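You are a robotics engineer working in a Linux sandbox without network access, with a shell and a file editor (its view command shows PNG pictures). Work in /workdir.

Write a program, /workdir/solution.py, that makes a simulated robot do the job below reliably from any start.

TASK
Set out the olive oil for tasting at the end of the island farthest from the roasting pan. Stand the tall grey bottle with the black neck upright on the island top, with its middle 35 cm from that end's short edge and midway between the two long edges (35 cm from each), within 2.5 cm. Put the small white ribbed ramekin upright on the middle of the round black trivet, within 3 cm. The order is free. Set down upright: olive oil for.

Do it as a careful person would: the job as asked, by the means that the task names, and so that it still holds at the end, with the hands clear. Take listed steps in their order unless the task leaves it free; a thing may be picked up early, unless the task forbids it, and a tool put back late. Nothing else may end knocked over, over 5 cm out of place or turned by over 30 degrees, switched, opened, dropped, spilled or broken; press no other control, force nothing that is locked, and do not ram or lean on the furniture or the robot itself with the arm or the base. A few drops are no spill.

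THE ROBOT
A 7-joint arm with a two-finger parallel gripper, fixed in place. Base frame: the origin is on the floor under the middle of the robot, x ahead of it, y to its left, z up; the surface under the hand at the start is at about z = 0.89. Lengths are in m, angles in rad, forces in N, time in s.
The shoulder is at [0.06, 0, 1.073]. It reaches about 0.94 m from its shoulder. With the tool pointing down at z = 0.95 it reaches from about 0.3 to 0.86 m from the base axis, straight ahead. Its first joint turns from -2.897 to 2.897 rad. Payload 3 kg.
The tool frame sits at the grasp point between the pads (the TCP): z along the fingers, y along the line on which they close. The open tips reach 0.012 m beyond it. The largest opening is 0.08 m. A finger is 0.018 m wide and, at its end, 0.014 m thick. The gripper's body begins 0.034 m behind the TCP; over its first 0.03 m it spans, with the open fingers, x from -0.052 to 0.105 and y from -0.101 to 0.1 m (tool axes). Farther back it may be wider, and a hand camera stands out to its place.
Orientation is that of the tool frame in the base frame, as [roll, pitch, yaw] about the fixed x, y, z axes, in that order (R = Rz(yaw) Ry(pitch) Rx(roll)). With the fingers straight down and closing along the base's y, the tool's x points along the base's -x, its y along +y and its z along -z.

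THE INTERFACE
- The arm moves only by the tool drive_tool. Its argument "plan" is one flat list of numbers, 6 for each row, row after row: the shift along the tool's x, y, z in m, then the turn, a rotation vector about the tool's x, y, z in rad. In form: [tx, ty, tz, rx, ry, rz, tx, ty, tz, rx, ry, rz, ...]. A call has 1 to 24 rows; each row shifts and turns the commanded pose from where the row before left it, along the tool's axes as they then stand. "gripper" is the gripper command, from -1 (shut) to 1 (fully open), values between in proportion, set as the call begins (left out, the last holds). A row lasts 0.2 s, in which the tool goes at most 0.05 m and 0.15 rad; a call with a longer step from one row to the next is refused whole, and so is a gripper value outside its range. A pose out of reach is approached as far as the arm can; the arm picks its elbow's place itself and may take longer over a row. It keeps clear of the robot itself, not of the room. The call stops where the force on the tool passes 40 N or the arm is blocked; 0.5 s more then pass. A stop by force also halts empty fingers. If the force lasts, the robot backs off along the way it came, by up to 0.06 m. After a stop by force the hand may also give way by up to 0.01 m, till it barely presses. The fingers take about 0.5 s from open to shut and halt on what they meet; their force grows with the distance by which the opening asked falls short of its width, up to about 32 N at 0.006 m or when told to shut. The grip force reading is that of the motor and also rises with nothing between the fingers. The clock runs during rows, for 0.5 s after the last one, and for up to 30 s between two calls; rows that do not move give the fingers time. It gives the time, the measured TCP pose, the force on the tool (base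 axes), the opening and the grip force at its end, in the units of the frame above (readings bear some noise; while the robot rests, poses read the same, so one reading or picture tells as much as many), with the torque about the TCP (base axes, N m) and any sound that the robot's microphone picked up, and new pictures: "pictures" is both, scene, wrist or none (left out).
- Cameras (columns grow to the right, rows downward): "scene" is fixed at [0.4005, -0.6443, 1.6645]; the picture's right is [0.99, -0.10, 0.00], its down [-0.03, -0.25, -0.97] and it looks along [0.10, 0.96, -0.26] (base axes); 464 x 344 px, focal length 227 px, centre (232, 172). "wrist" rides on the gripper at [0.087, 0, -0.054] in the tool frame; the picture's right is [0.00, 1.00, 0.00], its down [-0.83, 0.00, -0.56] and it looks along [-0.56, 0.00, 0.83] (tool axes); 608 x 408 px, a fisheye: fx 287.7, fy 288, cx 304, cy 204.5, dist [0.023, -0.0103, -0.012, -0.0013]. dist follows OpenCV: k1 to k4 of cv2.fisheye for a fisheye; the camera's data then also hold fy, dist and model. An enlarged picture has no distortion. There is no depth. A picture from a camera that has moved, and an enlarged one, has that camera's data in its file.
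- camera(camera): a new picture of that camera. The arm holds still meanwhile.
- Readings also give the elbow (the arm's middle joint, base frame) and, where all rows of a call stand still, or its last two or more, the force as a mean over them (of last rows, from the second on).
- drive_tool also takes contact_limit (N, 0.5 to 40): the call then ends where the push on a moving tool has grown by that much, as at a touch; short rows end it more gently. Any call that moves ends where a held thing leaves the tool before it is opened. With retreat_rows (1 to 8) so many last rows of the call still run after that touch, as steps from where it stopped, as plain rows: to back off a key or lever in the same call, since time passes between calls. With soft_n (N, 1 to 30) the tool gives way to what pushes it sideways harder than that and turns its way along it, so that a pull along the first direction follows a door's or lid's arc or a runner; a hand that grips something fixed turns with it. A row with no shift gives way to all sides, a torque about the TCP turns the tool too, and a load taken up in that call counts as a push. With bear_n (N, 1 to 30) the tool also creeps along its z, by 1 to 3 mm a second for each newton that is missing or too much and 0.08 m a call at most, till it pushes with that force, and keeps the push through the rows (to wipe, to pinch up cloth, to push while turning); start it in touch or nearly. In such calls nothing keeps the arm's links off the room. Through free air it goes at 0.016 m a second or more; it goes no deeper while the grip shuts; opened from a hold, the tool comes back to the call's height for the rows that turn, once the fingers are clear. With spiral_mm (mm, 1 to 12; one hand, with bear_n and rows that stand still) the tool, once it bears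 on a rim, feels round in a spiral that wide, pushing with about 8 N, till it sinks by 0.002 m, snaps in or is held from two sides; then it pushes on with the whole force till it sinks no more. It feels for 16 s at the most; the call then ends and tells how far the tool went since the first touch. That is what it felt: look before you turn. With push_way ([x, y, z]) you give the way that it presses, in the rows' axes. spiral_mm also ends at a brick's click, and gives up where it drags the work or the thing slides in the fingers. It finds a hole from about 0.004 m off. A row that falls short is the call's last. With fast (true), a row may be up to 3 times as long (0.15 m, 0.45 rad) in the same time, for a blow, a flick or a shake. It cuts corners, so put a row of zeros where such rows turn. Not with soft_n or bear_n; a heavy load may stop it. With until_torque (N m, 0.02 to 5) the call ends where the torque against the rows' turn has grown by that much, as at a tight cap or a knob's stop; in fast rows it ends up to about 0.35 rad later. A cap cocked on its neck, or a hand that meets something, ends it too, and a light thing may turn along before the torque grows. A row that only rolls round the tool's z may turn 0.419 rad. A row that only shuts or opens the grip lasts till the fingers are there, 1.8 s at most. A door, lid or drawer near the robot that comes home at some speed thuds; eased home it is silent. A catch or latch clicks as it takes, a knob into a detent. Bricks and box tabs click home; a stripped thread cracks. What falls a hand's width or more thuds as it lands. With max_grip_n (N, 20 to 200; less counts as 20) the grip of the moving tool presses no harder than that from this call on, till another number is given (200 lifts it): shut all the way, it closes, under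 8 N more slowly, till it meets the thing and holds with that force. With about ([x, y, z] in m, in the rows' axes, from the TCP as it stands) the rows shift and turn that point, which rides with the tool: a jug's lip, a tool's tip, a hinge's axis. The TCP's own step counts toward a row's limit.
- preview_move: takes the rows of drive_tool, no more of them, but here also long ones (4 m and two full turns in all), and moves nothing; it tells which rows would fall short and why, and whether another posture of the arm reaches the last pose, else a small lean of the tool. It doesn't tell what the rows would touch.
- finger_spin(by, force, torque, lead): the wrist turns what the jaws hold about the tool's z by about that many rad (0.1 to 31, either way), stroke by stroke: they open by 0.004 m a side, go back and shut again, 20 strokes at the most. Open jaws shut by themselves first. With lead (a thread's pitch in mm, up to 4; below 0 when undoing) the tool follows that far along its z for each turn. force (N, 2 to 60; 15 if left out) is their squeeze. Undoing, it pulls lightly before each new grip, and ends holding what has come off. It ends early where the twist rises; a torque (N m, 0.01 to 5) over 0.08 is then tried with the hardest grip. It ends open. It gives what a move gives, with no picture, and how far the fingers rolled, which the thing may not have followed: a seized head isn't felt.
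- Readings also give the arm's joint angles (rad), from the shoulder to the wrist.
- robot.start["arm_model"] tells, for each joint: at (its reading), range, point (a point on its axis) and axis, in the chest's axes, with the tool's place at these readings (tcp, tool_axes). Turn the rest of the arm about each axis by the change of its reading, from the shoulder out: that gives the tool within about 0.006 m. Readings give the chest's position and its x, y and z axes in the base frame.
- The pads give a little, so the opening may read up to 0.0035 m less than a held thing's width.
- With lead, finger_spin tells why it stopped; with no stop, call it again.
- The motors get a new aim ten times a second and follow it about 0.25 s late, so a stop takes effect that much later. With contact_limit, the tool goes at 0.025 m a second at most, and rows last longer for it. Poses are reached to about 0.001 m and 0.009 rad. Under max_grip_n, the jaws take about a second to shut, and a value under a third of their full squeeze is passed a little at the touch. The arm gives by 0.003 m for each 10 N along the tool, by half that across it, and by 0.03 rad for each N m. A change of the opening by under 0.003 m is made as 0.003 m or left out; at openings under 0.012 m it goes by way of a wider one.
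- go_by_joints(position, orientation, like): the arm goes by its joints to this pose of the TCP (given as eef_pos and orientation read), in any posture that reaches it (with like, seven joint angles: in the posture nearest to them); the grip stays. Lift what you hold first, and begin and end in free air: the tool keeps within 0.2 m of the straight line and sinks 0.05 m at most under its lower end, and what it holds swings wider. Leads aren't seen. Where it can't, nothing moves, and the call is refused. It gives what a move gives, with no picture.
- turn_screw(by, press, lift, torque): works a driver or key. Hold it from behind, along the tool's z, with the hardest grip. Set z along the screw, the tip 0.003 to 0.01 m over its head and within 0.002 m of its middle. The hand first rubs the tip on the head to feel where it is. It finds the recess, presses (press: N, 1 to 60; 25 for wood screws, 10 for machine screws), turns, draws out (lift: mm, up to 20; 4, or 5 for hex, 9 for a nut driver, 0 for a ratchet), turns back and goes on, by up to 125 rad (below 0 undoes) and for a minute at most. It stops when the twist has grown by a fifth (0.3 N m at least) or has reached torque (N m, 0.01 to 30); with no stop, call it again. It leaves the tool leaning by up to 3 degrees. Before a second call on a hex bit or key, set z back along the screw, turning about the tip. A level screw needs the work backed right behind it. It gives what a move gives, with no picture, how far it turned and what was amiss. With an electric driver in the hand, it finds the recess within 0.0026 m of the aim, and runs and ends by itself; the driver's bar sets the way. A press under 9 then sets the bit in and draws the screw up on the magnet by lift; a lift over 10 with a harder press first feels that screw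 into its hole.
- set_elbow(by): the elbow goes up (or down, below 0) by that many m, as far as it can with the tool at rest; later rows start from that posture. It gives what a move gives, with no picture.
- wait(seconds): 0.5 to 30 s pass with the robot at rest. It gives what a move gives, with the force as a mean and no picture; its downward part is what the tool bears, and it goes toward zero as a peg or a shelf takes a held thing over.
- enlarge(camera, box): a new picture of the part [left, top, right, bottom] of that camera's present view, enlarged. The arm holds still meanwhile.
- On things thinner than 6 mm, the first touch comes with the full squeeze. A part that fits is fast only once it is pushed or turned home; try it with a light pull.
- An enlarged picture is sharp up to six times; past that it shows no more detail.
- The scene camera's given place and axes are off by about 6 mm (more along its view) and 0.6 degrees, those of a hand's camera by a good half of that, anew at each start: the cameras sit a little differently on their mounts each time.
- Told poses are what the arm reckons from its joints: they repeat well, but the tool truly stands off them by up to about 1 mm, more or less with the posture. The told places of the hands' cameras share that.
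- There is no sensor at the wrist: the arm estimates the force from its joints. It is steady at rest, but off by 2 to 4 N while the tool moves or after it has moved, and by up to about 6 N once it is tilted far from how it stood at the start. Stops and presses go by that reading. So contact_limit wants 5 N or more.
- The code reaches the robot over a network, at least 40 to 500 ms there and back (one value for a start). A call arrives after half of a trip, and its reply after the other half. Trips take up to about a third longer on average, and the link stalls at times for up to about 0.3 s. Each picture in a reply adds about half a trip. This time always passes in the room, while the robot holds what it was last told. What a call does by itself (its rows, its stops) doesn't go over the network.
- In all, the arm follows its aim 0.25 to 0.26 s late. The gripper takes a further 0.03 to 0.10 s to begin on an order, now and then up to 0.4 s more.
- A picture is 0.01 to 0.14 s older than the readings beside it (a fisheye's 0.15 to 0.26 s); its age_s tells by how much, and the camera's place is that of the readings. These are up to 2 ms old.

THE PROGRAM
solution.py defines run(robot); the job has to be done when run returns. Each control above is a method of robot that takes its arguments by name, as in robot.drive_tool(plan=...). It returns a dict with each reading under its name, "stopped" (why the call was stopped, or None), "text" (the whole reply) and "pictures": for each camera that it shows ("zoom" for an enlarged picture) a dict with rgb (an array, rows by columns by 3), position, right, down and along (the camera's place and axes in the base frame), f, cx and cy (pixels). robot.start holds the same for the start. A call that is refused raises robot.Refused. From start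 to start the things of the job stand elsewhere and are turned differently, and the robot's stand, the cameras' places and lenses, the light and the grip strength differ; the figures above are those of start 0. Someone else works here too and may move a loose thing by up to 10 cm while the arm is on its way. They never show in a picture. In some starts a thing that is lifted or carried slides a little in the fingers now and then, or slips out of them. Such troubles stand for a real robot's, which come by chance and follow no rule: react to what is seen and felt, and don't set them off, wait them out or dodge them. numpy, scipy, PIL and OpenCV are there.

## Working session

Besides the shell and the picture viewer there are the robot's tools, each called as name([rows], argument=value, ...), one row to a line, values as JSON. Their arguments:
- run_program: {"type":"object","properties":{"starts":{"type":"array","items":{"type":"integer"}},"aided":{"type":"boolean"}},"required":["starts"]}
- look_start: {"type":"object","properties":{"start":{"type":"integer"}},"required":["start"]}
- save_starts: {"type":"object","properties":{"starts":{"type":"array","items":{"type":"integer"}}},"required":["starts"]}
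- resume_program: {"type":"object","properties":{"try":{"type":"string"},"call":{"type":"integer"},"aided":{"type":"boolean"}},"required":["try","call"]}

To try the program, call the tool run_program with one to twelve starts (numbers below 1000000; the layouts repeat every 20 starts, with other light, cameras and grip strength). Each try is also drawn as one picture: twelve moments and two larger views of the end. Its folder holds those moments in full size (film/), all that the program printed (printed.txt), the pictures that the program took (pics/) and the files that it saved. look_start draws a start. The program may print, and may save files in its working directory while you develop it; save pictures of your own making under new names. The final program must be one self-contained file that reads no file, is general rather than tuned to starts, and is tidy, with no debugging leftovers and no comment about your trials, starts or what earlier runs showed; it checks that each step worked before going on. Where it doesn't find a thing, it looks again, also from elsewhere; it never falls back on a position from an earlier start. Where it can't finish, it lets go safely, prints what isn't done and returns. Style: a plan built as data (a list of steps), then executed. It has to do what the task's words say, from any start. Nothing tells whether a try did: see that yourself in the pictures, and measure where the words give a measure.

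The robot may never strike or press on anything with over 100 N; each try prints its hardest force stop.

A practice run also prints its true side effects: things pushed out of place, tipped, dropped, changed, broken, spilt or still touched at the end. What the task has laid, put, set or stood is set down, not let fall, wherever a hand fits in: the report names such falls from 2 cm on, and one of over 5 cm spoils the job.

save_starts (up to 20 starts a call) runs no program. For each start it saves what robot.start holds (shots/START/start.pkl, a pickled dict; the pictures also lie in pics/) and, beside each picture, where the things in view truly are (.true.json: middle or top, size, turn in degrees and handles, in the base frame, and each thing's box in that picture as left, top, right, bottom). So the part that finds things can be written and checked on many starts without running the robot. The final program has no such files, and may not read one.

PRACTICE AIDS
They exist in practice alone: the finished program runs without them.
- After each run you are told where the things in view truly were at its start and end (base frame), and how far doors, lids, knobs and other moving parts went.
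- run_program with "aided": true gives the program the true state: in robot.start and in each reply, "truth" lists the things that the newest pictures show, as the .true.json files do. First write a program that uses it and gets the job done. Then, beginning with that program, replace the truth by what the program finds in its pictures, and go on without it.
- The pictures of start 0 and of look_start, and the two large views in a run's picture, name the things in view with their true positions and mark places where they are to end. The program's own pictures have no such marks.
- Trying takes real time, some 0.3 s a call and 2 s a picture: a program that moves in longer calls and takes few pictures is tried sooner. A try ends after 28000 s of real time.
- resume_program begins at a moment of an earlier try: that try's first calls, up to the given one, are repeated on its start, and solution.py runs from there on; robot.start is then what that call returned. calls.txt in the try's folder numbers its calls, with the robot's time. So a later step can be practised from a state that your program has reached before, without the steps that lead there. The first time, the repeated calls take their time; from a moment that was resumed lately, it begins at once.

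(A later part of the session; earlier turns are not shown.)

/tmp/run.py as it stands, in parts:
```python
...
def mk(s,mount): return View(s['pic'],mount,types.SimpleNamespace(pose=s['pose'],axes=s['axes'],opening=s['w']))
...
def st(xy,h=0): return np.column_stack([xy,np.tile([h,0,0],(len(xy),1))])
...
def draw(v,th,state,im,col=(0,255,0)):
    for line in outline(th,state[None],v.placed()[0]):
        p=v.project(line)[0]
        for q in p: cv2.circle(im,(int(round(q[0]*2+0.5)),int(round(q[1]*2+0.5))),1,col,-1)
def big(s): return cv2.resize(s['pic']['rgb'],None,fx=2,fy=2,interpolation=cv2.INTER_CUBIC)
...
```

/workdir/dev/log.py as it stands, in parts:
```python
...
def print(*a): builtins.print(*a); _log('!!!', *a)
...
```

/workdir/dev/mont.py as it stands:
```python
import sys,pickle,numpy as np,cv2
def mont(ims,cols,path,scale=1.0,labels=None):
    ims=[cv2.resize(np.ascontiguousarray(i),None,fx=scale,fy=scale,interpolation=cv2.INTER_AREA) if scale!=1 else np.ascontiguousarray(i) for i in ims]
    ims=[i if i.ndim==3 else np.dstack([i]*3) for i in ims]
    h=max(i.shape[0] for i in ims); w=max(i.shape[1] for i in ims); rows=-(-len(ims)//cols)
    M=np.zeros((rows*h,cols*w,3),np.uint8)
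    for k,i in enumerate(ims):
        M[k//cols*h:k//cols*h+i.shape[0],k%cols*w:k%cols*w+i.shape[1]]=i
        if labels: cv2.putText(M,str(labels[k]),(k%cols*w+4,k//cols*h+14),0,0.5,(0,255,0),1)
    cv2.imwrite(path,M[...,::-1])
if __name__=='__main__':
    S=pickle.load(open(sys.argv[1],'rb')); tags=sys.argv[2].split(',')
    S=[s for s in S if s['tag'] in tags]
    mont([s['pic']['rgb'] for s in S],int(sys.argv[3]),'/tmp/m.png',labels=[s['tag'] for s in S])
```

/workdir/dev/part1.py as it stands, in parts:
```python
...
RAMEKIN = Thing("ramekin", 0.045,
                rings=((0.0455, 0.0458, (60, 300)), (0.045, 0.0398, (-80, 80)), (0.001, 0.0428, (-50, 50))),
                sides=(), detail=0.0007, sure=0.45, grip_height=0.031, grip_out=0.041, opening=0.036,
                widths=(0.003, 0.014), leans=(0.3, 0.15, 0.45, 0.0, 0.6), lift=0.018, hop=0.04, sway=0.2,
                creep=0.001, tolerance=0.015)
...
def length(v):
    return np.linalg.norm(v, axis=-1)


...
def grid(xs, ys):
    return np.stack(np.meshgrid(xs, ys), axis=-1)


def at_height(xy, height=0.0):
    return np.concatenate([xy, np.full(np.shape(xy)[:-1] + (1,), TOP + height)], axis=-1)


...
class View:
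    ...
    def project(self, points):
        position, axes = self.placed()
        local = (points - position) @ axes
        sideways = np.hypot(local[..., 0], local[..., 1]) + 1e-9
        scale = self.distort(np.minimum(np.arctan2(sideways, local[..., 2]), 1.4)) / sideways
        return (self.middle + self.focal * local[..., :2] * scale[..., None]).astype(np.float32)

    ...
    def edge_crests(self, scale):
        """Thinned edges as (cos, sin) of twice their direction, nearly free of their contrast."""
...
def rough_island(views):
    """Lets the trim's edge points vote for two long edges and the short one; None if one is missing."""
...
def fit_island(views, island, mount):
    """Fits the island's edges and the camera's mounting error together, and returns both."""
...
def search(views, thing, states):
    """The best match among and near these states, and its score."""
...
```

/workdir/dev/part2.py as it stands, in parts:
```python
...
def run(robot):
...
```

```bash
cd /workdir && cat dev/part2.py
```

```text
# ---------------------------------------------------------------- holding a thing

def lowest(thing, state):
    return state[2] - thing.radius * length(state[3:])


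@dataclass
class Hold:
    """A way to hold a thing: the hand's yaw where it is taken up and put down, and its foot's place from the TCP."""
    thing: Thing
    lean: float
    yaws: np.ndarray
    aside: float
    ahead: float = 0.0

    def offset(self, yaw):
        return np.append(self.ahead * heading(yaw) + self.aside * across(yaw), -self.thing.grip_height)

    def pose_for(self, state, yaw):
        tilt = Rotation.from_rotvec([-state[4], state[3], 0])
        return np.array([*(state[:3] + TOP * UP - tilt.apply(self.offset(yaw))), yaw, self.lean])

    def poses_along(self, route):
        return [self.pose_for(state, yaw) for state, yaw in zip(route, np.linspace(*self.yaws, len(route)))]

    def state_at(self, pose):
        return np.array([*(pose[:3] + self.offset(pose[3]) - TOP * UP), 0, 0])

    def settle(self, view, pose):
        """Notes where the thing has come to sit between the shut fingers."""
        state, _ = refine([view], self.thing, self.state_at(pose), 0.007 * SHIFTS)
        self.ahead, self.aside = dot(state[:2] - pose[:2], np.array([heading(pose[3]), across(pose[3])]))

    def measure(self, view, pose):
        """The held thing's state, how far it has slid down, and how well that matches the picture."""
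        offset, unslid = self.offset(pose[3]), self.state_at(pose)
        swings = [np.array([*np.cross(spin, offset), *np.cross(spin, UP)[:2]]) for spin in 0.13 * np.eye(3)[:2]]
        slide, creep = np.array([0, 0, -0.014, 0, 0]), np.pad(self.thing.creep * heading(pose[3]), (0, 3))
        moves = np.array([slide, creep, *swings])
        state, quality = refine([view], self.thing, unslid + 0.7 * slide, moves, tilt_cost=0.5)
        return state, unslid[2] - state[2] - offset[:2] @ state[3:], quality


def rate_holds(thing, route, places):
    """Ways to hold the thing along the route as (lean, aside, first yaw, last yaw), their merit and their room."""
    asides = sorted({thing.grip_out, -thing.grip_out})
    ways = np.array(list(product(thing.leans, asides, WRIST_TURNS, WRIST_TURNS)))
    merit = -0.01 * np.abs(ways[:, 2:] - np.pi).sum(axis=1) - 0.015 * np.array([thing.leans.index(x) for x in ways[:, 0]])
    ways[:, 2:] += bearing(route[[0, -1]])
    picks = np.unique(np.linspace(0, len(route) - 1, 10).astype(int))
    yaws = np.linspace(ways[:, 2], ways[:, 3], len(route))[picks]
    xy = route[picks, None, :2] - ways[:, 1:2] * across(yaws)
    poses = np.dstack([at_height(xy, thing.grip_height + TRIVET_HEIGHT), yaws, ways[:, 0] + 0 * yaws])
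    room = np.full(len(ways), np.inf) if thing is BOTTLE else np.min([bottle_gap(p, places[BOTTLE]) for p in poses], axis=0)
    high_side = ways[:, 1] * dot(across(yaws[0]), places[thing][3:])
    merit += 3 * np.minimum(room, 0.08) + 10 * np.minimum(spare_reach(poses).min(axis=0), 0.04)
    merit += 10 * high_side - 0.02 * np.abs(ways[:, 2] - ways[:, 3]) - (room < 0.005)
    return ways, merit, room


# ---------------------------------------------------------------- the job

class Job:
    def __init__(self, robot):
        self.robot, self.arm = robot, Arm(robot)
        self.mount = np.zeros(6)
        self.island = self.clutter = None
        self.overviews = []
        self.places = {}
        self.route = self.hold = None
        self.at_hand = None
        self.alarms = 0
        self.done = False

    # What is known.

    def goal(self, thing):
        if thing is BOTTLE:
            return np.array([*self.island.to_base([FROM_END, 0]), 0, 0, 0])
        return np.array([*self.places[TRIVET][:2], TRIVET_HEIGHT, 0, 0])

    def in_place(self, thing):
        known = thing in self.places and (thing is BOTTLE or TRIVET in self.places)
        return known and length(self.places[thing][:2] - self.goal(thing)[:2]) < thing.tolerance

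    def resting(self, thing, xy):
        """The states in which the thing would rest at these places; the ramekin may be on the trivet or its edge."""
        states = np.pad(xy, ((0, 0), (0, 3)))
        if thing is RAMEKIN and TRIVET in self.places:
            away = xy - self.places[TRIVET][:2]
            beyond = length(away) - TRIVET.radius + 0.003
            slope = (beyond > 0) * (beyond < FOOT) * TRIVET_HEIGHT / (np.abs(beyond) + FOOT)
            states[:, 2] = np.where(beyond > 0, slope * FOOT, TRIVET_HEIGHT)
            states[:, 3:] = slope[:, None] * unit(away)
        return states

    def find_route(self, thing, places):
        """The states, a hop apart, on a short way to the goal that stays over free parts of the top."""
        start, goal = places[thing][:2], self.goal(thing)[:2]
        vias = self.island.to_base(grid(np.arange(0.06, 1.0, 0.02), np.arange(-0.3, 0.31, 0.02))).reshape(-1, 2)
        reach = length(np.array([start, goal]) - SHOULDER[:2]).max() + 0.04
        vias = np.vstack([(start + goal) / 2, vias[length(vias - SHOULDER[:2]) < reach]])
        cost = 0
        for end in (start, goal):
            points = np.linspace(vias, end, 25)
            local = self.island.to_local(points)
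            rooms = [self.clutter.distance(points), local[..., 0], ISLAND_WIDTH / 2 - np.abs(local[..., 1])]
            rooms += [length(points - places[other][:2]) - berth for other, berth in BERTHS[thing]]
            squeeze = np.clip(1 - (np.array(rooms) - thing.radius) / 0.04, 0, None)
            cost = cost + length(vias - end) * (1 + 6 * (squeeze ** 2).sum(axis=0).mean(axis=0))
        corners = np.pad([start, vias[np.argmin(cost)], goal], ((0, 0), (0, 3)))
        route = sample_path(corners, thing.hop, 1.0)
        over_trivet = (thing is RAMEKIN) & (length(route[:, :2] - goal) < 0.24)
        route[:, 2] = np.where(over_trivet, TRIVET_HEIGHT + 0.014, thing.lift)
        return route

    def ramekin_room(self, places):
        _, merit, room = rate_holds(RAMEKIN, self.find_route(RAMEKIN, places), places)
        return room[np.argmax(merit)]

    def order(self):
        """The things still to be moved: the bottle first, unless the other order leaves more room."""
        things = [thing for thing in (BOTTLE, RAMEKIN) if not self.in_place(thing)]
        if len(things) == 2:
            passing = length(self.find_route(BOTTLE, self.places)[:, :2] - self.places[RAMEKIN][:2]).min()
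            room = min(passing - BOTTLE.radius - RAMEKIN.radius,
                       self.ramekin_room({**self.places, BOTTLE: self.goal(BOTTLE)}))
            if room < 0.045 and room < self.ramekin_room(self.places):
                things.reverse()
        return things

    # Looking.

    def look(self):
        return View(self.robot.camera(camera="wrist")["pictures"]["wrist"], self.mount, self.arm)

    def look_from(self, way, out, z, turn, lean):
        self.travel(np.array([*(SHOULDER[:2] + out * heading(way)), z, way + turn, lean]))
        return self.look()

    def spot(self, thing):
        """Finds the thing near where it was last seen, and tells how far it is from there."""
        view, before = self.look(), self.places.pop(thing)
        nearby = before[:2] + grid(*[np.arange(-0.115, 0.116, 0.005)] * 2).reshape(-1, 2)
        state, quality = search([view], thing, self.resting(thing, nearby))
        if quality < thing.sure:
            raise Setback(f"the {thing.name} isn't to be seen where it was")
        self.places[thing] = state
        self.watch_others(view, thing)
        return length(state[:2] - before[:2])

    def watch_others(self, view, thing):
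        """Gives up the place of any other thing that the view shows to be empty."""
        view.hide_thing(thing, self.places[thing])
        for other, state in self.places.items():
            in_view = other is not thing and match(view, other, state[None], 1, 2.5)[1, 0] > 0.45
            if in_view and self.alarms < 4 and refine([view], other, state, 0.005 * SHIFTS)[1] < 0.65 * other.sure:
                self.alarms += 1
                del self.places[other]
                raise Setback(f"the {other.name} is no longer at its place")

    def holding(self):
        low, high = self.at_hand.widths
        return low < self.arm.opening < high

    def check_hold(self, thing):
        if not self.holding():
            raise Setback("it has slipped out of the fingers")
        view = self.look()
        state, slide, quality = self.hold.measure(view, self.arm.pose)
        self.places[thing] = state
        if slide > 0.007 or length(state[3:]) > thing.sway or quality < 0.8 * thing.sure:
            raise Setback("it has shifted in the fingers")
        self.watch_others(view, thing)

    # Moving the empty hand.

    def travel(self, pose, to_thing=None):
        """Goes straight to a pose close by, and over everything to any other."""
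        here = self.arm.pose
        close = length(pose[:3] - here[:3]) < 0.15 and BOTTLE in self.places
        if not close or bottle_gap(sample_path([here, pose], 0.02, 0.2), self.places[BOTTLE]).min() < 0.03:
            up, over = high_road(here, pose)
            self.arm.move([up])
            if self.arm.pose[2] < HIGH - 0.03 or not self.arm.fly(over):
                raise Setback("the arm's way is blocked")
            if to_thing and pose[2] < HIGH - 0.02 and self.spot(to_thing) > 0.02:
                raise Setback("it has been moved")
        if not self.arm.move([pose]) and to_thing:
            raise Setback("the hand can't get over it")

    def choose_hold(self, thing):
        ways, merit, room = rate_holds(thing, self.route, self.places)
        for _ in range(12):
            best = np.argmax(merit)
            hold = Hold(thing, ways[best, 0], ways[best, 2:], ways[best, 1])
            grasp, carried = hold.pose_for(self.places[thing], hold.yaws[0]), hold.poses_along(self.route)
            path = [*high_road(self.arm.pose, grasp), grasp, *carried[::4], carried[-1],
                    raised(carried[-1], -0.02), raised(carried[-1], NEAR)]
            if room[best] > 0 and self.arm.can_follow(path):
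                return hold
            merit[np.all(np.abs(ways - ways[best]) < [0.01, 0.01, 0.6, 0.6], axis=1)] -= 1
        del self.places[thing]
        raise Setback("there is no way to take it from here")

    # The steps.

    def find_island(self):
        start, island = bearing(self.arm.pose), None
        views = [self.look()]
        for way in sorted(np.linspace(-1.1, 1.1, 5), key=lambda way: abs(way - start)):
            views.append(self.look_from(way, 0.47, 1.38, 0.0, 0.1))
            if island := rough_island(views):
                break
        else:
            raise Setback("the island's end isn't in sight")
        views += [self.look_from(*lookout) for lookout in lookouts(island)[:3]]
        island = rough_island(views) or island
        for _ in range(2):
            island, self.mount[:] = fit_island(views, island, self.mount)
        self.island, self.overviews = island, views

    def find_things(self):
        """Searches the whole top within reach, from one more lookout as long as something is missing."""
        views, self.overviews, self.places = self.overviews, [], {}
        further = lookouts(self.island)[3:]
        views = views or [self.look_from(*lookout) for lookout in lookouts(self.island)[:3]]
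        spots = self.island.to_base(grid(np.arange(0.02, 1.2, 0.005), np.arange(-0.33, 0.331, 0.005))).reshape(-1, 2)
        spots = spots[length(spots - SHOULDER[:2]) < 1.0]
        missing = [TRIVET, RAMEKIN, BOTTLE]
        while True:
            for thing in list(missing):
                state, quality = search(views, thing, self.resting(thing, spots))
                if quality >= thing.sure:
                    self.places[thing] = state
                    missing.remove(thing)
            if not missing:
                break
            if not further:
                raise Setback("not found: " + ", ".join(thing.name for thing in missing))
            views = [*views[-2:], self.look_from(*further.pop(0))]
        for view, (thing, state) in product(views, self.places.items()):
            view.hide_thing(thing, state)
        self.clutter = Clutter(views, self.island)
        if self.clutter.holds_pan:
            self.places = {}
            raise Setback("the roasting pan is at the only end within reach")

    def approach(self, thing):
        """Brings the open fingers just over the thing, and makes sure that it stays where it is."""
        self.route = self.find_route(thing, self.places)
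        self.hold = self.choose_hold(thing)
        self.arm.set_fingers(thing.opening)
        self.travel(raised(self.hold.pose_for(self.places[thing], self.hold.yaws[0]), HOVER), to_thing=thing)
        for looks in range(5):
            shift = self.spot(thing)
            if looks and shift < 0.003:
                return
            if shift > 0.02:
                raise Setback("it has been moved")
            if not self.arm.move([raised(self.hold.pose_for(self.places[thing], self.hold.yaws[0]), NEAR)], step=0.02):
                raise Setback("the hand can't get over it")
        raise Setback("it doesn't stand still")

    def grasp(self, thing):
        self.at_hand = thing
        if not self.arm.move([self.hold.pose_for(self.places[thing], self.hold.yaws[0])], step=0.005, contact_limit=6):
            raise Setback("the fingers met something on the way down")
        if self.spot(thing) > 0.007:
            raise Setback("it has been moved")
        self.arm.set_fingers(0.0)
        if not self.holding():
            raise Setback("the fingers have missed it")
        self.hold.settle(self.look(), self.arm.pose)

    def lift(self, thing):
        self.arm.move([raised(self.arm.pose, self.route[0, 2] - self.places[thing][2])], step=0.004)
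        self.check_hold(thing)

    def carry(self, thing):
        for pose in self.hold.poses_along(self.route)[1:]:
            for _ in range(2):
                arrived = self.arm.move([pose], step=0.005, turn=0.04, contact_limit=6)
                self.check_hold(thing)
                if arrived:
                    break
            else:
                raise Setback("something is in its way")

    def leave_trivet_edge(self, state):
        """Takes the held ramekin to where it will stand level, if it hangs over the trivet's edge."""
        away = state[:2] - self.places[TRIVET][:2]
        if 0.065 < length(away) < 0.145:
            inward = length(away) < 0.12
            lifted = raised(self.arm.pose, inward * np.clip(TRIVET_HEIGHT + 0.007 - lowest(RAMEKIN, state), 0, 0.03))
            shift = (0.04 if inward else 0.15) * unit(away) - away
            self.arm.move([lifted], step=0.004)
            self.arm.move([lifted + np.pad(shift, (0, 3))], step=0.005, contact_limit=6)

    def set_down(self, thing):
        """Lowers the held thing until it stands, upright, on what is under it."""
        if thing is RAMEKIN and TRIVET in self.places and self.holding():
            self.leave_trivet_edge(self.places[thing])
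        lowered = False
        for _ in range(4):
            if not self.holding():
                return
            state, _, quality = self.hold.measure(self.look(), self.arm.pose)
            leaning = thing is BOTTLE and quality > thing.sure and length(state[3:]) > 0.035
            if lowered and not leaning and lowest(thing, state) < self.resting(thing, state[None, :2])[0, 2] + 0.005:
                break
            if leaning:
                self.arm.move([self.arm.pose - thing.grip_height * np.pad(state[3:], (0, 3))], step=0.004)
            self.arm.feel_down(self.hold.state_at(self.arm.pose)[2] + 0.004)
            lowered = True

    def release(self, thing):
        self.arm.set_fingers(thing.opening)
        self.places[thing] = self.hold.state_at(self.arm.pose)
        if self.arm.opening < thing.opening - 0.008:
            raise Setback("the fingers don't open")
        self.arm.move([raised(self.arm.pose, NEAR + 0.005)], step=0.012)
        self.at_hand = None
        self.spot(thing)

    def confirm(self, thing):
        if not self.in_place(thing):
            raise Setback("it stands off its place")

    def review(self):
        self.find_things()
        for thing in (BOTTLE, RAMEKIN):
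            if not self.in_place(thing):
                raise Setback(f"the {thing.name} stands off its place")
        self.done = True


# ---------------------------------------------------------------- the plan

@dataclass(frozen=True)
class Step:
    action: str
    things: tuple = ()

    def __str__(self):
        return " ".join([self.action.replace("_", " "), *(thing.name for thing in self.things)])


HANDLING = ("approach", "grasp", "lift", "carry", "set_down", "release", "confirm")


def letting_go(job):
    return [Step(action, (job.at_hand,)) for action in ("set_down", "release") if job.at_hand]


def make_plan(job):
    """The steps that are left, as far as they follow from what is known."""
    if job.at_hand:
        return letting_go(job)
    if job.island is None:
        return [Step("find_island"), Step("find_things")]
    if len(job.places) < 3:
        return [Step("find_things")]
    return [Step(action, (thing,)) for thing in job.order() for action in HANDLING] + [Step("review")]


def execute(job, plan):
    """Runs the steps in turn, and returns the first one that doesn't work, if any."""
    for step in plan:
        try:
            getattr(job, step.action)(*step.things)
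        except (Setback, job.robot.Refused) as trouble:
            print(f"{step}: {trouble}")
            return step
    return None


def run(robot):
    job, failures = Job(robot), Counter()
    while not job.done and max(failures.values(), default=0) < PATIENCE:
        if failed := execute(job, make_plan(job)):
            failures[failed] += 1
    execute(job, letting_go(job))
    for thing, place in ((BOTTLE, "at its place on the island"), (RAMEKIN, "on the middle of the trivet")):
        print(f"{'Done' if job.in_place(thing) else 'Not done'}: the {thing.name} {place}.")
```

```bash
cd /workdir && cat dev/part1.py dev/part2.py > solution.py && python -c "import ast;ast.parse(open('solution.py').read())" && grep -n "truth\|open(\|pickle" solution.py; ls; ls runs 2>/dev/null | tail
```

```text
dev
pics
runs
shots
solution.py
start0
007_start14
007_start16
007_start17
007_start18
007_start2
007_start9
008_start0
008_start16
008_start17
008_start19
```

run_program(starts=[21,23,24,25,26,27,28,35])

```text
start 21: the program ran to its end; ended at 175 s after 132 calls; force stops 0; side effects: none; picture: runs/009_start21/film.png
truly, at the start (base frame, m): olive oil bottle middle [0.1, 0.599, 1.03], turned 167.0 degrees; island near end top [0.32, 0.76, 0.89], turned -90.0 degrees; ramekin middle [0.337, 0.393, 0.913], turned 55.0 degrees; trivet top [0.644, 0.464, 0.908], turned 63.0 degrees
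truly, at the end (base frame, m): olive oil bottle middle [0.254, 0.66, 1.03], turned 169.0 degrees; island near end top [0.32, 0.76, 0.89], turned -90.0 degrees; ramekin middle [0.642, 0.464, 0.931], turned 51.0 degrees; trivet top [0.644, 0.464, 0.908], turned 63.0 degrees
truly, parts that move: dial turns from 0 (shut) to 355 (open) degrees: 0 at the start, 0 to 0 on the way, 0 at the end; kitchen scale tare button slides from 0 (shut) to 2 (open) mm: -0 at the start, -0 to -0 on the way, -0 at the end; towel drawer slides from 0 (shut) to 400 (open) mm: 0 at the start, 0 to 0 on the way, 0 at the end; cutlery drawer slides from 0 (shut) to 400 (open) mm: 0 at the start, 0 to 0 on the way, 0 at the end
carry ramekin: it has shifted in the fingers
Done: the bottle at its place on the island.
Done: the ramekin on the middle of the trivet.

start 23: the program ran to its end; ended at 295 s after 198 calls; force stops 0; side effects: none; picture: runs/009_start23/film.png
truly, at the start (base frame, m): olive oil bottle middle [0.022, 0.5, 1.03], turned -86.0 degrees; island near end top [0.42, 0.76, 0.89], turned -90.0 degrees; ramekin middle [0.429, 0.428, 0.913], turned -88.0 degrees; trivet top [0.687, 0.429, 0.908], turned -51.0 degrees
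truly, at the end (base frame, m): olive oil bottle middle [0.349, 0.661, 1.03], turned -95.0 degrees; island near end top [0.42, 0.76, 0.89], turned -90.0 degrees; ramekin middle [0.68, 0.427, 0.931], turned -90.0 degrees; trivet top [0.687, 0.429, 0.908], turned -51.0 degrees
truly, parts that move: dial turns from 0 (shut) to 355 (open) degrees: 0 at the start, 0 to 0 on the way, 0 at the end; kitchen scale tare button slides from 0 (shut) to 2 (open) mm: -0 at the start, -0 to -0 on the way, -0 at the end
lift bottle: it has shifted in the fingers
carry bottle: it has shifted in the fingers
approach ramekin: the ramekin isn't to be seen where it was
Done: the bottle at its place on the island.
Done: the ramekin on the middle of the trivet.

start 24: the program ran to its end; ended at 128 s after 114 calls; force stops 0; side effects: none; picture: runs/009_start24/film.png
truly, at the start (base frame, m): olive oil bottle middle [0.228, 0.619, 1.03], turned 51.0 degrees; island near end top [0.42, 0.76, 0.89], turned -90.0 degrees; ramekin middle [0.325, 0.459, 0.913], turned -61.0 degrees; trivet top [0.686, 0.49, 0.908], turned -167.0 degrees
truly, at the end (base frame, m): olive oil bottle middle [0.351, 0.665, 1.03], turned 42.0 degrees; island near end top [0.42, 0.76, 0.89], turned -90.0 degrees; ramekin middle [0.687, 0.489, 0.931], turned -70.0 degrees; trivet top [0.686, 0.49, 0.908], turned -167.0 degrees
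truly, parts that move: dial turns from 0 (shut) to 355 (open) degrees: 0 at the start, 0 to 0 on the way, 0 at the end; kitchen scale tare button slides from 0 (shut) to 2 (open) mm: -0 at the start, -0 to -0 on the way, -0 at the end; towel drawer slides from 0 (shut) to 400 (open) mm: 0 at the start, 0 to 0 on the way, 0 at the end; cutlery drawer slides from 0 (shut) to 400 (open) mm: 0 at the start, 0 to 0 on the way, 0 at the end
Done: the bottle at its place on the island.
Done: the ramekin on the middle of the trivet.

start 25: the program ran to its end; ended at 243 s after 202 calls; force stops 0; side effects: none; picture: runs/009_start25/film.png
truly, at the start (base frame, m): olive oil bottle middle [0.205, 0.564, 1.03], turned 78.0 degrees; island near end top [0.32, 0.76, 0.89], turned -90.0 degrees; ramekin middle [0.294, 0.371, 0.913], turned -45.0 degrees; trivet top [0.764, 0.516, 0.908], turned 116.0 degrees
truly, at the end (base frame, m): olive oil bottle middle [0.247, 0.662, 1.03], turned 74.0 degrees; island near end top [0.32, 0.76, 0.89], turned -90.0 degrees; ramekin middle [0.763, 0.519, 0.931], turned -58.0 degrees; trivet top [0.764, 0.516, 0.908], turned 116.0 degrees
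truly, parts that move: dial turns from 0 (shut) to 355 (open) degrees: 0 at the start, 0 to 0 on the way, 0 at the end; kitchen scale tare button slides from 0 (shut) to 2 (open) mm: -0 at the start, -0 to -0 on the way, -0 at the end; towel drawer slides from 0 (shut) to 400 (open) mm: 0 at the start, 0 to 0 on the way, 0 at the end; cutlery drawer slides from 0 (shut) to 400 (open) mm: 0 at the start, 0 to 0 on the way, 0 at the end
carry bottle: it has shifted in the fingers
lift ramekin: it has shifted in the fingers
carry ramekin: it has shifted in the fingers
carry ramekin: it has shifted in the fingers
grasp ramekin: the fingers met something on the way down
Done: the bottle at its place on the island.
Done: the ramekin on the middle of the trivet.

start 26: the program ran to its end; ended at 594 s after 476 calls; force stops 0; side effects: none; picture: runs/009_start26/film.png
truly, at the start (base frame, m): olive oil bottle middle [-0.001, 0.585, 1.03], turned -71.0 degrees; island near end top [0.37, 0.81, 0.89], turned -90.0 degrees; ramekin middle [0.349, 0.515, 0.913], turned -176.0 degrees; trivet top [0.655, 0.466, 0.908], turned 146.0 degrees
truly, at the end (base frame, m): olive oil bottle middle [0.298, 0.713, 1.03], turned -80.0 degrees; island near end top [0.37, 0.81, 0.89], turned -90.0 degrees; ramekin middle [0.349, 0.515, 0.913], turned -176.0 degrees; trivet top [0.655, 0.466, 0.908], turned 146.0 degrees; trivet middle [0.655, 0.466, 0.899], turned 146.0 degrees; towel drawer middle [0.304, 0.577, 0.721], slid to 0.0 (shut 0.0, open 0.4); tongs middle [0.494, 0.813, 0.905], turned -94.0 degrees; wooden spoon middle [0.59, 0.82, 0.898], turned -82.0 degrees; dial middle [0.05, 0.71, 0.938], turned to 0.0 degrees (shut 0.0, open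 355.0); kitchen timer middle [0.05, 0.71, 0.907], turned -10.0 degrees
truly, parts that move: dial turns from 0 (shut) to 355 (open) degrees: 0 at the start, 0 to 0 on the way, 0 at the end; kitchen scale tare button slides from 0 (shut) to 2 (open) mm: -0 at the start, -0 to -0 on the way, -0 at the end; towel drawer slides from 0 (shut) to 400 (open) mm: 0 at the start, 0 to 0 on the way, 0 at the end
confirm bottle: it stands off its place
approach ramekin: the ramekin isn't to be seen where it was
approach ramekin: the ramekin isn't to be seen where it was
approach ramekin: the ramekin isn't to be seen where it was
approach ramekin: the ramekin isn't to be seen where it was
approach ramekin: the ramekin isn't to be seen where it was
approach ramekin: the ramekin isn't to be seen where it was
approach ramekin: the ramekin isn't to be seen where it was
approach ramekin: the ramekin isn't to be seen where it was
approach ramekin: the ramekin isn't to be seen where it was
approach ramekin: the ramekin isn't to be seen where it was
approach ramekin: the ramekin isn't to be seen where it was
approach ramekin: the ramekin isn't to be seen where it was
approach ramekin: the ramekin isn't to be seen where it was
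approach ramekin: the ramekin isn't to be seen where it was
approach ramekin: the ramekin isn't to be seen where it was
Done: the bottle at its place on the island.
Not done: the ramekin on the middle of the trivet.

start 27: the program ran to its end; ended at 132 s after 124 calls; force stops 0; side effects: none; picture: runs/009_start27/film.png
truly, at the start (base frame, m): olive oil bottle middle [0.089, 0.426, 1.03], turned 24.0 degrees; island near end top [0.37, 0.71, 0.89], turned -90.0 degrees; ramekin middle [0.181, 0.309, 0.913], turned 39.0 degrees; trivet top [0.534, 0.419, 0.908], turned -98.0 degrees; trivet middle [0.534, 0.419, 0.899], turned -98.0 degrees
truly, at the end (base frame, m): olive oil bottle middle [0.299, 0.611, 1.03], turned 21.0 degrees; island near end top [0.37, 0.71, 0.89], turned -90.0 degrees; ramekin middle [0.534, 0.418, 0.931], turned 40.0 degrees; trivet top [0.534, 0.419, 0.908], turned -98.0 degrees
truly, parts that move: dial turns from 0 (shut) to 355 (open) degrees: 0 at the start, 0 to 0 on the way, 0 at the end; kitchen scale tare button slides from 0 (shut) to 2 (open) mm: -0 at the start, -0 to -0 on the way, -0 at the end; towel drawer slides from 0 (shut) to 400 (open) mm: 0 at the start, 0 to 0 on the way, 0 at the end
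Done: the bottle at its place on the island.
Done: the ramekin on the middle of the trivet.

start 28: the program ran to its end; ended at 191 s after 138 calls; force stops 0; side effects: none; picture: runs/009_start28/film.png
truly, at the start (base frame, m): olive oil bottle middle [0.154, 0.625, 1.03], turned 59.0 degrees; island near end top [0.37, 0.76, 0.89], turned -90.0 degrees; ramekin middle [0.294, 0.507, 0.913], turned -134.0 degrees; trivet top [0.546, 0.459, 0.908], turned -64.0 degrees; dial middle [0.05, 0.66, 0.938], turned to 0.0 degrees (shut 0.0, open 355.0); kitchen timer middle [0.05, 0.66, 0.907], turned -10.0 degrees
truly, at the end (base frame, m): olive oil bottle middle [0.304, 0.661, 1.03], turned 67.0 degrees; island near end top [0.37, 0.76, 0.89], turned -90.0 degrees; ramekin middle [0.544, 0.457, 0.931], turned -136.0 degrees; trivet top [0.546, 0.459, 0.908], turned -64.0 degrees
truly, parts that move: dial turns from 0 (shut) to 355 (open) degrees: 0 at the start, 0 to 0 on the way, 0 at the end; kitchen scale tare button slides from 0 (shut) to 2 (open) mm: -0 at the start, -0 to -0 on the way, -0 at the end; towel drawer slides from 0 (shut) to 400 (open) mm: 0 at the start, 0 to 0 on the way, 0 at the end; cutlery drawer slides from 0 (shut) to 400 (open) mm: 0 at the start, 0 to 0 on the way, 0 at the end
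grasp ramekin: it has been moved
release ramekin: the ramekin isn't to be seen where it was
Done: the bottle at its place on the island.
Done: the ramekin on the middle of the trivet.

start 35: the program ran to its end; ended at 149 s after 143 calls; force stops 0; side effects: none; picture: runs/009_start35/film.png
truly, at the start (base frame, m): olive oil bottle middle [0.258, 0.372, 1.03], turned -1.0 degrees; island near end top [0.37, 0.71, 0.89], turned -90.0 degrees; ramekin middle [0.393, 0.421, 0.913], turned 88.0 degrees; trivet top [0.714, 0.384, 0.908], turned 129.0 degrees
truly, at the end (base frame, m): olive oil bottle middle [0.301, 0.61, 1.03], turned 6.0 degrees; island near end top [0.37, 0.71, 0.89], turned -90.0 degrees; ramekin middle [0.712, 0.385, 0.931], turned 79.0 degrees; trivet top [0.714, 0.384, 0.908], turned 129.0 degrees
truly, parts that move: dial turns from 0 (shut) to 355 (open) degrees: 0 at the start, 0 to 0 on the way, 0 at the end; kitchen scale tare button slides from 0 (shut) to 2 (open) mm: -0 at the start, -0 to -0 on the way, -0 at the end; towel drawer slides from 0 (shut) to 400 (open) mm: 0 at the start, 0 to 0 on the way, 0 at the end; cutlery drawer slides from 0 (shut) to 400 (open) mm: 0 at the start, 0 to 0 on the way, 0 at the end
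carry ramekin: it has shifted in the fingers
Done: the bottle at its place on the island.
Done: the ramekin on the middle of the trivet.
```

```bash
cd /workdir && ls runs/009_start26 && ls runs/009_start26/pics | head -5 && ls runs/009_start26/pics | wc -l && sed -n 1,200p runs/009_start26/calls.txt | cut -c1-140 | awk 'NR>=95 && NR<=150' ; cat dev/data.py; cat dev/log.py
```

```text
calls.txt
film
film.png
pics
printed.txt
solution.py
000_scene.json
000_scene.png
000_wrist.json
000_wrist.png
001_wrist.json
240
95 99.0 s camera
96 101.6 s drive_tool
97 101.7 s camera
98 103.2 s drive_tool
99 105.0 s drive_tool
100 105.2 s camera
101 105.8 s preview_move
102 107.0 s drive_tool
103 108.1 s drive_tool
104 108.2 s preview_move
105 110.2 s drive_tool
106 110.4 s camera
107 112.6 s drive_tool
108 112.8 s camera
109 114.2 s drive_tool
110 114.3 s camera
111 116.8 s drive_tool
112 116.9 s preview_move
113 122.3 s drive_tool
114 123.8 s drive_tool
115 125.0 s drive_tool
116 125.1 s camera
117 126.1 s drive_tool
118 126.2 s preview_move
119 131.6 s drive_tool
120 132.9 s drive_tool
121 133.7 s drive_tool
122 133.8 s camera
123 134.8 s drive_tool
124 134.9 s preview_move
125 137.3 s drive_tool
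126 138.2 s drive_tool
127 138.3 s camera
128 140.8 s preview_move
129 141.7 s drive_tool
130 143.1 s drive_tool
131 143.3 s preview_move
132 144.9 s drive_tool
133 145.0 s camera
134 147.3 s drive_tool
135 147.4 s camera
136 149.7 s drive_tool
137 149.8 s preview_move
138 155.2 s drive_tool
139 156.7 s drive_tool
140 157.9 s drive_tool
141 158.1 s camera
142 159.0 s drive_tool
143 159.1 s preview_move
144 164.6 s drive_tool
145 165.8 s drive_tool
146 166.6 s drive_tool
147 166.8 s camera
148 167.7 s drive_tool
149 167.8 s preview_move
150 170.2 s drive_tool
import pickle,glob,sys,time,types
sys.path.insert(0,'/workdir/dev')
from mont import mont
np.set_printoptions(precision=3,suppress=True,linewidth=170)
def runs(pat='runs/00[45]_start*/shots.pkl'):
    for f in sorted(glob.glob(pat)):
        S=pickle.load(open(f,'rb'))
        isl=[s['truth']['island near end'] for s in S if 'island near end' in s['truth']][0]
        ya=np.radians(isl['yaw']+90); org=np.array(isl['top'][:2])-0.42*heading(ya)-0.10*heading(ya+np.pi/2)
        yield f.split('/')[1],[s for s in S if s['tag']!='start_scene'],Island(org,ya)
def mk(s,mount): return View(s['pic'],mount,types.SimpleNamespace(pose=s['pose'],axes=s['axes'],opening=s['w']))
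def tp(s,n):
    t=s['truth'][n]; return np.array(t.get('centre',t.get('top')))
def st(xy,h=0): return np.column_stack([xy,np.tile([h,0,0],(len(xy),1))])
def shots(run): return pickle.load(open(f'runs/{run}/shots.pkl','rb'))
def draw(v,th,state,im,col=(0,255,0)):
    for line in outline(th,state[None],v.placed()[0]):
        p=v.project(line)[0]
        for q in p: cv2.circle(im,(int(round(q[0]*2+0.5)),int(round(q[1]*2+0.5))),1,col,-1)
def big(s): return cv2.resize(s['pic']['rgb'],None,fx=2,fy=2,interpolation=cv2.INTER_CUBIC)
from dataclasses import replace
NAMES={'bottle':'olive oil bottle','ramekin':'ramekin','trivet':'trivet'}
def all_shots(pats=('00[6-9]','01*')):
    M=pickle.load(open('/tmp/mounts.pkl','rb'))
    for name,S,isl in runs():
        for k,s in enumerate(S):
            s['mount']=M[name][0]; s['held']={'b':'bottle','r':'ramekin'}.get(s['tag'][0]) if s['tag'][2:] in('grip','lift','carry','down') else None
            yield name,k,s
    for pat in pats:
      for f in sorted(glob.glob(f'runs/{pat}_start*/shots.pkl')):
        S=pickle.load(open(f,'rb')); m=S[-1]['mount']
        for k,s in enumerate(S):
            s['mount']=m; s['held']=s['hold'][0] if s['w']<0.0345 and s['hold'] else None
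            yield f.split('/')[1],k,s
def true_state(s,name):
    t=s['truth'].get(NAMES[name])
    if t is None: return None
    if name=='trivet': return np.array([*t.get('top',t.get('centre'))[:2],0,0,0])
    if t['tilt']>1: return None
    return np.array([*t['centre'][:2],t['centre'][2]-TOP-(0.14 if name=='bottle' else 0.023),0,0])


# development logging
import pickle, builtins, time
_LOG = open('log.txt', 'w'); _T = {}; _SHOTS = []; _NOW = ['', None]
def _log(*a): builtins.print(*a, file=_LOG, flush=True)
def print(*a): builtins.print(*a); _log('!!!', *a)
np.set_printoptions(precision=3, suppress=True, linewidth=200)
_N = {BOTTLE: 'olive oil bottle', RAMEKIN: 'ramekin', TRIVET: 'trivet'}
def _true(th):
    t = _T.get(_N[th])
    if not t: return None
    return np.array(t.get('centre', t.get('top')))[:2], t.get('tilt'), round(t.get('foot_top_z', [TOP])[0] - TOP, 3)
def _look(self):
    o = self.robot.camera(camera="wrist")
    for t in o.get('truth', []): _T[t['name']] = t
    pic = o["pictures"]["wrist"]
    _SHOTS.append(dict(tag=_NOW[0], pic=pic, pose=self.arm.pose, axes=self.arm.axes, truth=dict(_T), w=self.arm.opening, mount=self.mount.copy(),
                       hold=None if self.hold is None else (self.hold.thing.name, self.hold.lean, self.hold.yaws, self.hold.aside, self.hold.ahead), places={k.name: v for k, v in self.places.items()}))
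    return View(pic, self.mount, self.arm)
Job.look = _look
def _wrap(name):
    f = getattr(Job, name)
    def g(self, *a):
        _NOW[0] = name + ''.join('_' + t.name[0] for t in a); _NOW[1] = self
        _log('==', _NOW[0], 't', self.arm.state['t'], self.arm.pose)
        r = f(self, *a)
        if name == 'approach': _log('   hold', self.hold.lean, self.hold.aside, self.hold.yaws - bearing(self.route[[0, -1]]), 'route', len(self.route))
        if name == 'find_things': _log('   island', self.island, 'goal', self.goal(BOTTLE)[:2])
        return r
    setattr(Job, name, g)
for _n in ('find_island', 'find_things', 'review') + HANDLING: _wrap(_n)
_search = search
def search(views, thing, states):
    s, q = _search(views, thing, states)
    _log('   #%d search' % (len(_SHOTS) - 1), thing.name, len(views), s, 'q %.2f' % q, 'true', _true(thing))
    return s, q
_measure = Hold.measure
def _m(self, view, pose):
    s, sl, q = _measure(self, view, pose)
    a = _NOW[1].arm
    _log('   #%d held' % (len(_SHOTS) - 1), s, 'slide %.3f q %.2f' % (sl, q), 'w', a.opening, 'F', a.state['ft_force'], 'true', _true(self.thing))
    return s, sl, q
Hold.measure = _m
_move = Arm.move
def _mv(self, w, **k):
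    ok = _move(self, w, **k)
    if not ok: _log('   move short', self.pose, 'to', w[-1], self.state['stopped'])
    return ok
Arm.move = _mv
_can = Arm.can_follow
def _cf(self, w):
    ok = _can(self, w)
    if not ok: _log('   cannot follow', w[-1])
    return ok
Arm.can_follow = _cf
_run = run
def run(robot):
    try: _run(robot)
    finally: pickle.dump(_SHOTS, open('shots.pkl', 'wb'))
```

View /workdir/runs/009_start26/film.png

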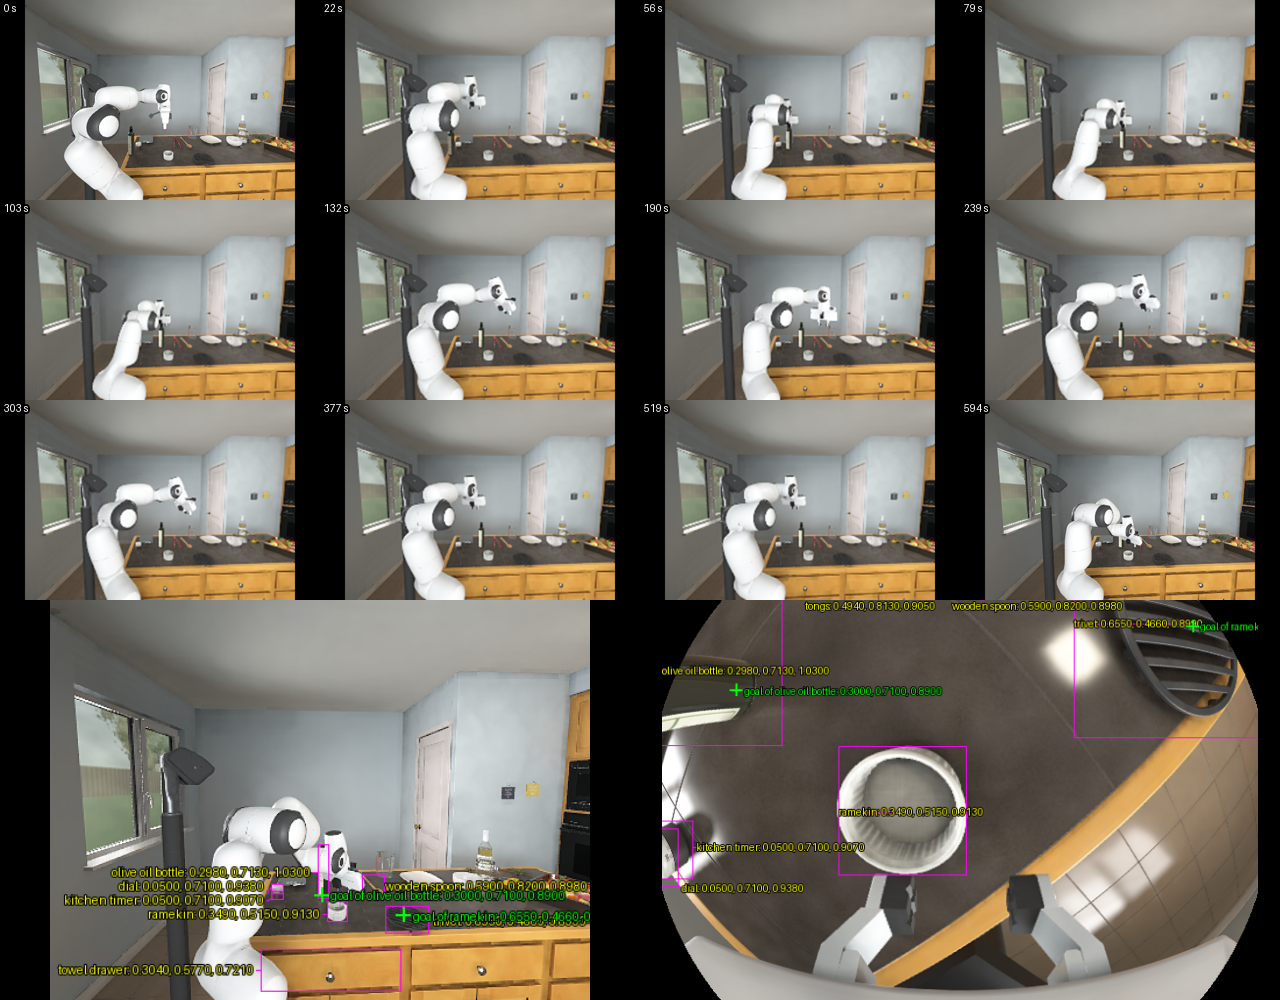

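```bash
cd /workdir && ls runs/009_start26/pics | grep wrist.png | tail -20 | tr '\n' ' '; cat runs/009_start26/pics/$(ls runs/009_start26/pics | grep wrist.json | tail -1); cat dev/mont.py; cat /tmp/held.py 2>/dev/null | head -40; ls /tmp/*.pkl
```

```text
430_wrist.png 435_wrist.png 441_wrist.png 444_wrist.png 450_wrist.png 456_wrist.png 461_wrist.png 468_wrist.png 470_wrist.png 476_wrist.png 482_wrist.png 488_wrist.png 494_wrist.png 496_wrist.png 498_wrist.png 504_wrist.png 511_wrist.png 516_wrist.png 522_wrist.png 524_wrist.png {"position": [0.4238, 0.5342, 1.1067], "right": [0.729, -0.6845, 0.0034], "down": [-0.6559, -0.6972, 0.2895], "along": [-0.1958, -0.2133, -0.9572], "f": 287.7, "cx": 304.0, "cy": 204.5, "fy": 288.0, "dist": [0.023, -0.0103, -0.012, -0.0013], "model": "fisheye", "age_s": 0.243}import sys,pickle,numpy as np,cv2
def mont(ims,cols,path,scale=1.0,labels=None):
    ims=[cv2.resize(np.ascontiguousarray(i),None,fx=scale,fy=scale,interpolation=cv2.INTER_AREA) if scale!=1 else np.ascontiguousarray(i) for i in ims]
    ims=[i if i.ndim==3 else np.dstack([i]*3) for i in ims]
    h=max(i.shape[0] for i in ims); w=max(i.shape[1] for i in ims); rows=-(-len(ims)//cols)
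    M=np.zeros((rows*h,cols*w,3),np.uint8)
    for k,i in enumerate(ims):
        M[k//cols*h:k//cols*h+i.shape[0],k%cols*w:k%cols*w+i.shape[1]]=i
        if labels: cv2.putText(M,str(labels[k]),(k%cols*w+4,k//cols*h+14),0,0.5,(0,255,0),1)
    cv2.imwrite(path,M[...,::-1])
if __name__=='__main__':
    S=pickle.load(open(sys.argv[1],'rb')); tags=sys.argv[2].split(',')
    S=[s for s in S if s['tag'] in tags]
    mont([s['pic']['rgb'] for s in S],int(sys.argv[3]),'/tmp/m.png',labels=[s['tag'] for s in S])
H=None; R=[]; T=[]
for name,k,s in all_shots():
    if not s['held']: H=None; continue
    th=BOTTLE if s['held']=='bottle' else RAMEKIN
    if not th.widths[0]<s['w']<th.widths[1]: continue
    t=s['truth'][NAMES[th.name]]; v=mk(s,s['mount']); pose=s['pose']
    if H is None:
        side=np.sign(dot(np.array(t['centre'][:2])-pose[:2],across(pose[3])))
        H=Hold(th,pose[4],None,side*th.grip_out); H.settle(v,pose); z0=pose[2]-t['centre'][2]; continue
    row=[th.name,name,k,t['tilt'],pose[2]-t['centre'][2]-z0]
    t0=time.time(); state,sl,q=H.measure(v,pose); T.append(time.time()-t0); row.append((np.degrees(length(state[3:])),sl,q,length(state[:2]+state[3:]*(0.14 if th is BOTTLE else .023)-t['centre'][:2])))
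    R.append(row)
print('time',np.mean(T))
for n in('bottle','ramekin'):
    r=[x for x in R if x[0]==n]; tilt=np.array([x[3] for x in r]); tsl=np.array([x[4] for x in r])
    m=np.array([x[5] for x in r]); up=tilt<=(1 if n=='bottle' else 6); ns=tsl<(0.003 if n=='bottle' else 0.006)
    print(n,len(r),'tilt when upright 50/95/100',np.percentile(m[up,0],[50,95,100]),'slide when none',1000*np.percentile(m[ns,1],[0,50,95,100]),'q',np.percentile(m[:,2],[0,5,50]),'xy',1000*np.percentile(m[:,3],[50,95,100]))
    print('   tilted (true, found)',[(int(a),round(float(b),1)) for a,b in zip(tilt[~up],m[~up,0])])
    print('   slid (true, found)',[(round(1000*a),round(1000*b)) for a,b in zip(tsl[~ns],m[~ns,1])])
/tmp/R.pkl
/tmp/mounts.pkl
```

```bash
cd /workdir && cat >> dev/data.py <<'EOF'
import json,os
def pics(run,w=0.036):
    """Shots rebuilt from the pictures of an unaided run."""
    out={}
    A=np.array([[0,1,0],[-0.83,0,-0.56],[-0.56,0,0.83]],float); A/=length(A)[:,None]
    for f in sorted(glob.glob(f'runs/{run}/pics/*_wrist.json')):
        p=json.load(open(f)); p={k:(np.array(v) if isinstance(v,list) else v) for k,v in p.items()}
        p['rgb']=cv2.imread(f[:-4]+'png')[...,::-1].copy()
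        axes=np.stack([p['right'],p['down'],p['along']],1)@A
        tcp=p['position']-axes@[0.087,0,-0.054]
        out[int(os.path.basename(f)[:3])]=dict(pic=p,pose=np.array([*tcp,np.arctan2(-axes[0,1],axes[1,1]),np.arctan2(axes[2,0],-axes[2,2])]),axes=axes,w=w)
    return out
EOF
cat > /tmp/t.py <<'EOF'
P=pics('009_start26',0.08); ks=sorted(P)
mount=np.zeros(6)
vs=[mk(P[k],mount) for k in ks[:5]]
isl=rough_island(vs)
for _ in range(2): isl,mount[:]=fit_island(vs,isl,mount)
print(isl,mount)
ims=[];lab=[]
for k in ks[-7:]:
    P[k]['w']=0.036
    v=mk(P[k],mount)
    s,q=search([v],RAMEKIN,st(np.array([0.349,0.515])+grid(*[np.arange(-0.115,0.116,0.005)]*2).reshape(-1,2)))
    print(k,P[k]['pose'],s,q)
    if k==ks[-1] or k==ks[-2]:
        im=big(P[k]); draw(v,RAMEKIN,s,im); 
        c=v.project(at_height(s[:2],0.02)[None])[0]*2; x,y=int(c[0]),int(c[1])
        ims.append(im[max(y-200,0):y+200,max(x-200,0):x+200]); 
        for sc in (1,):
            e=length(v.edge_crests(sc)); e=cv2.resize((e*255).clip(0,255).astype(np.uint8),None,fx=2,fy=2,interpolation=cv2.INTER_NEAREST); e=np.dstack([e]*3); draw(v,RAMEKIN,s,e,(255,0,0)); ims.append(e[max(y-200,0):y+200,max(x-200,0):x+200])
mont(ims,2,'/tmp/m.png',1.4)
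EOF
cat dev/part1.py dev/part2.py dev/data.py /tmp/t.py > /tmp/run.py && python /tmp/run.py
```

```text
Island(end=array([-0.05 ,  0.707]), angle=np.float64(0.006088354717633718)) [-0.001  0.002 -0.007 -0.003 -0.002 -0.006]
496 [ 0.38   0.486  1.029 -2.325  0.297] [0.348 0.515 0.    0.    0.   ] 0.47717872
498 [ 0.379  0.484  0.974 -2.326  0.292] [0.349 0.514 0.    0.    0.   ] 0.43465403
504 [0.454 0.34  1.339 0.716 0.096] [0.348 0.512 0.    0.    0.   ] 0.64300436
511 [ 0.476  0.359  1.359 -2.428  0.493] [0.346 0.514 0.    0.    0.   ] 0.64663005
516 [ 0.224  0.493  1.359 -1.894  0.446] [0.35  0.514 0.    0.    0.   ] 0.6365205
522 [ 0.379  0.484  1.25  -2.326  0.298] [0.348 0.514 0.    0.    0.   ] 0.5861334
524 [ 0.378  0.485  1.029 -2.325  0.3  ] [0.348 0.516 0.    0.    0.   ] 0.4441516
```

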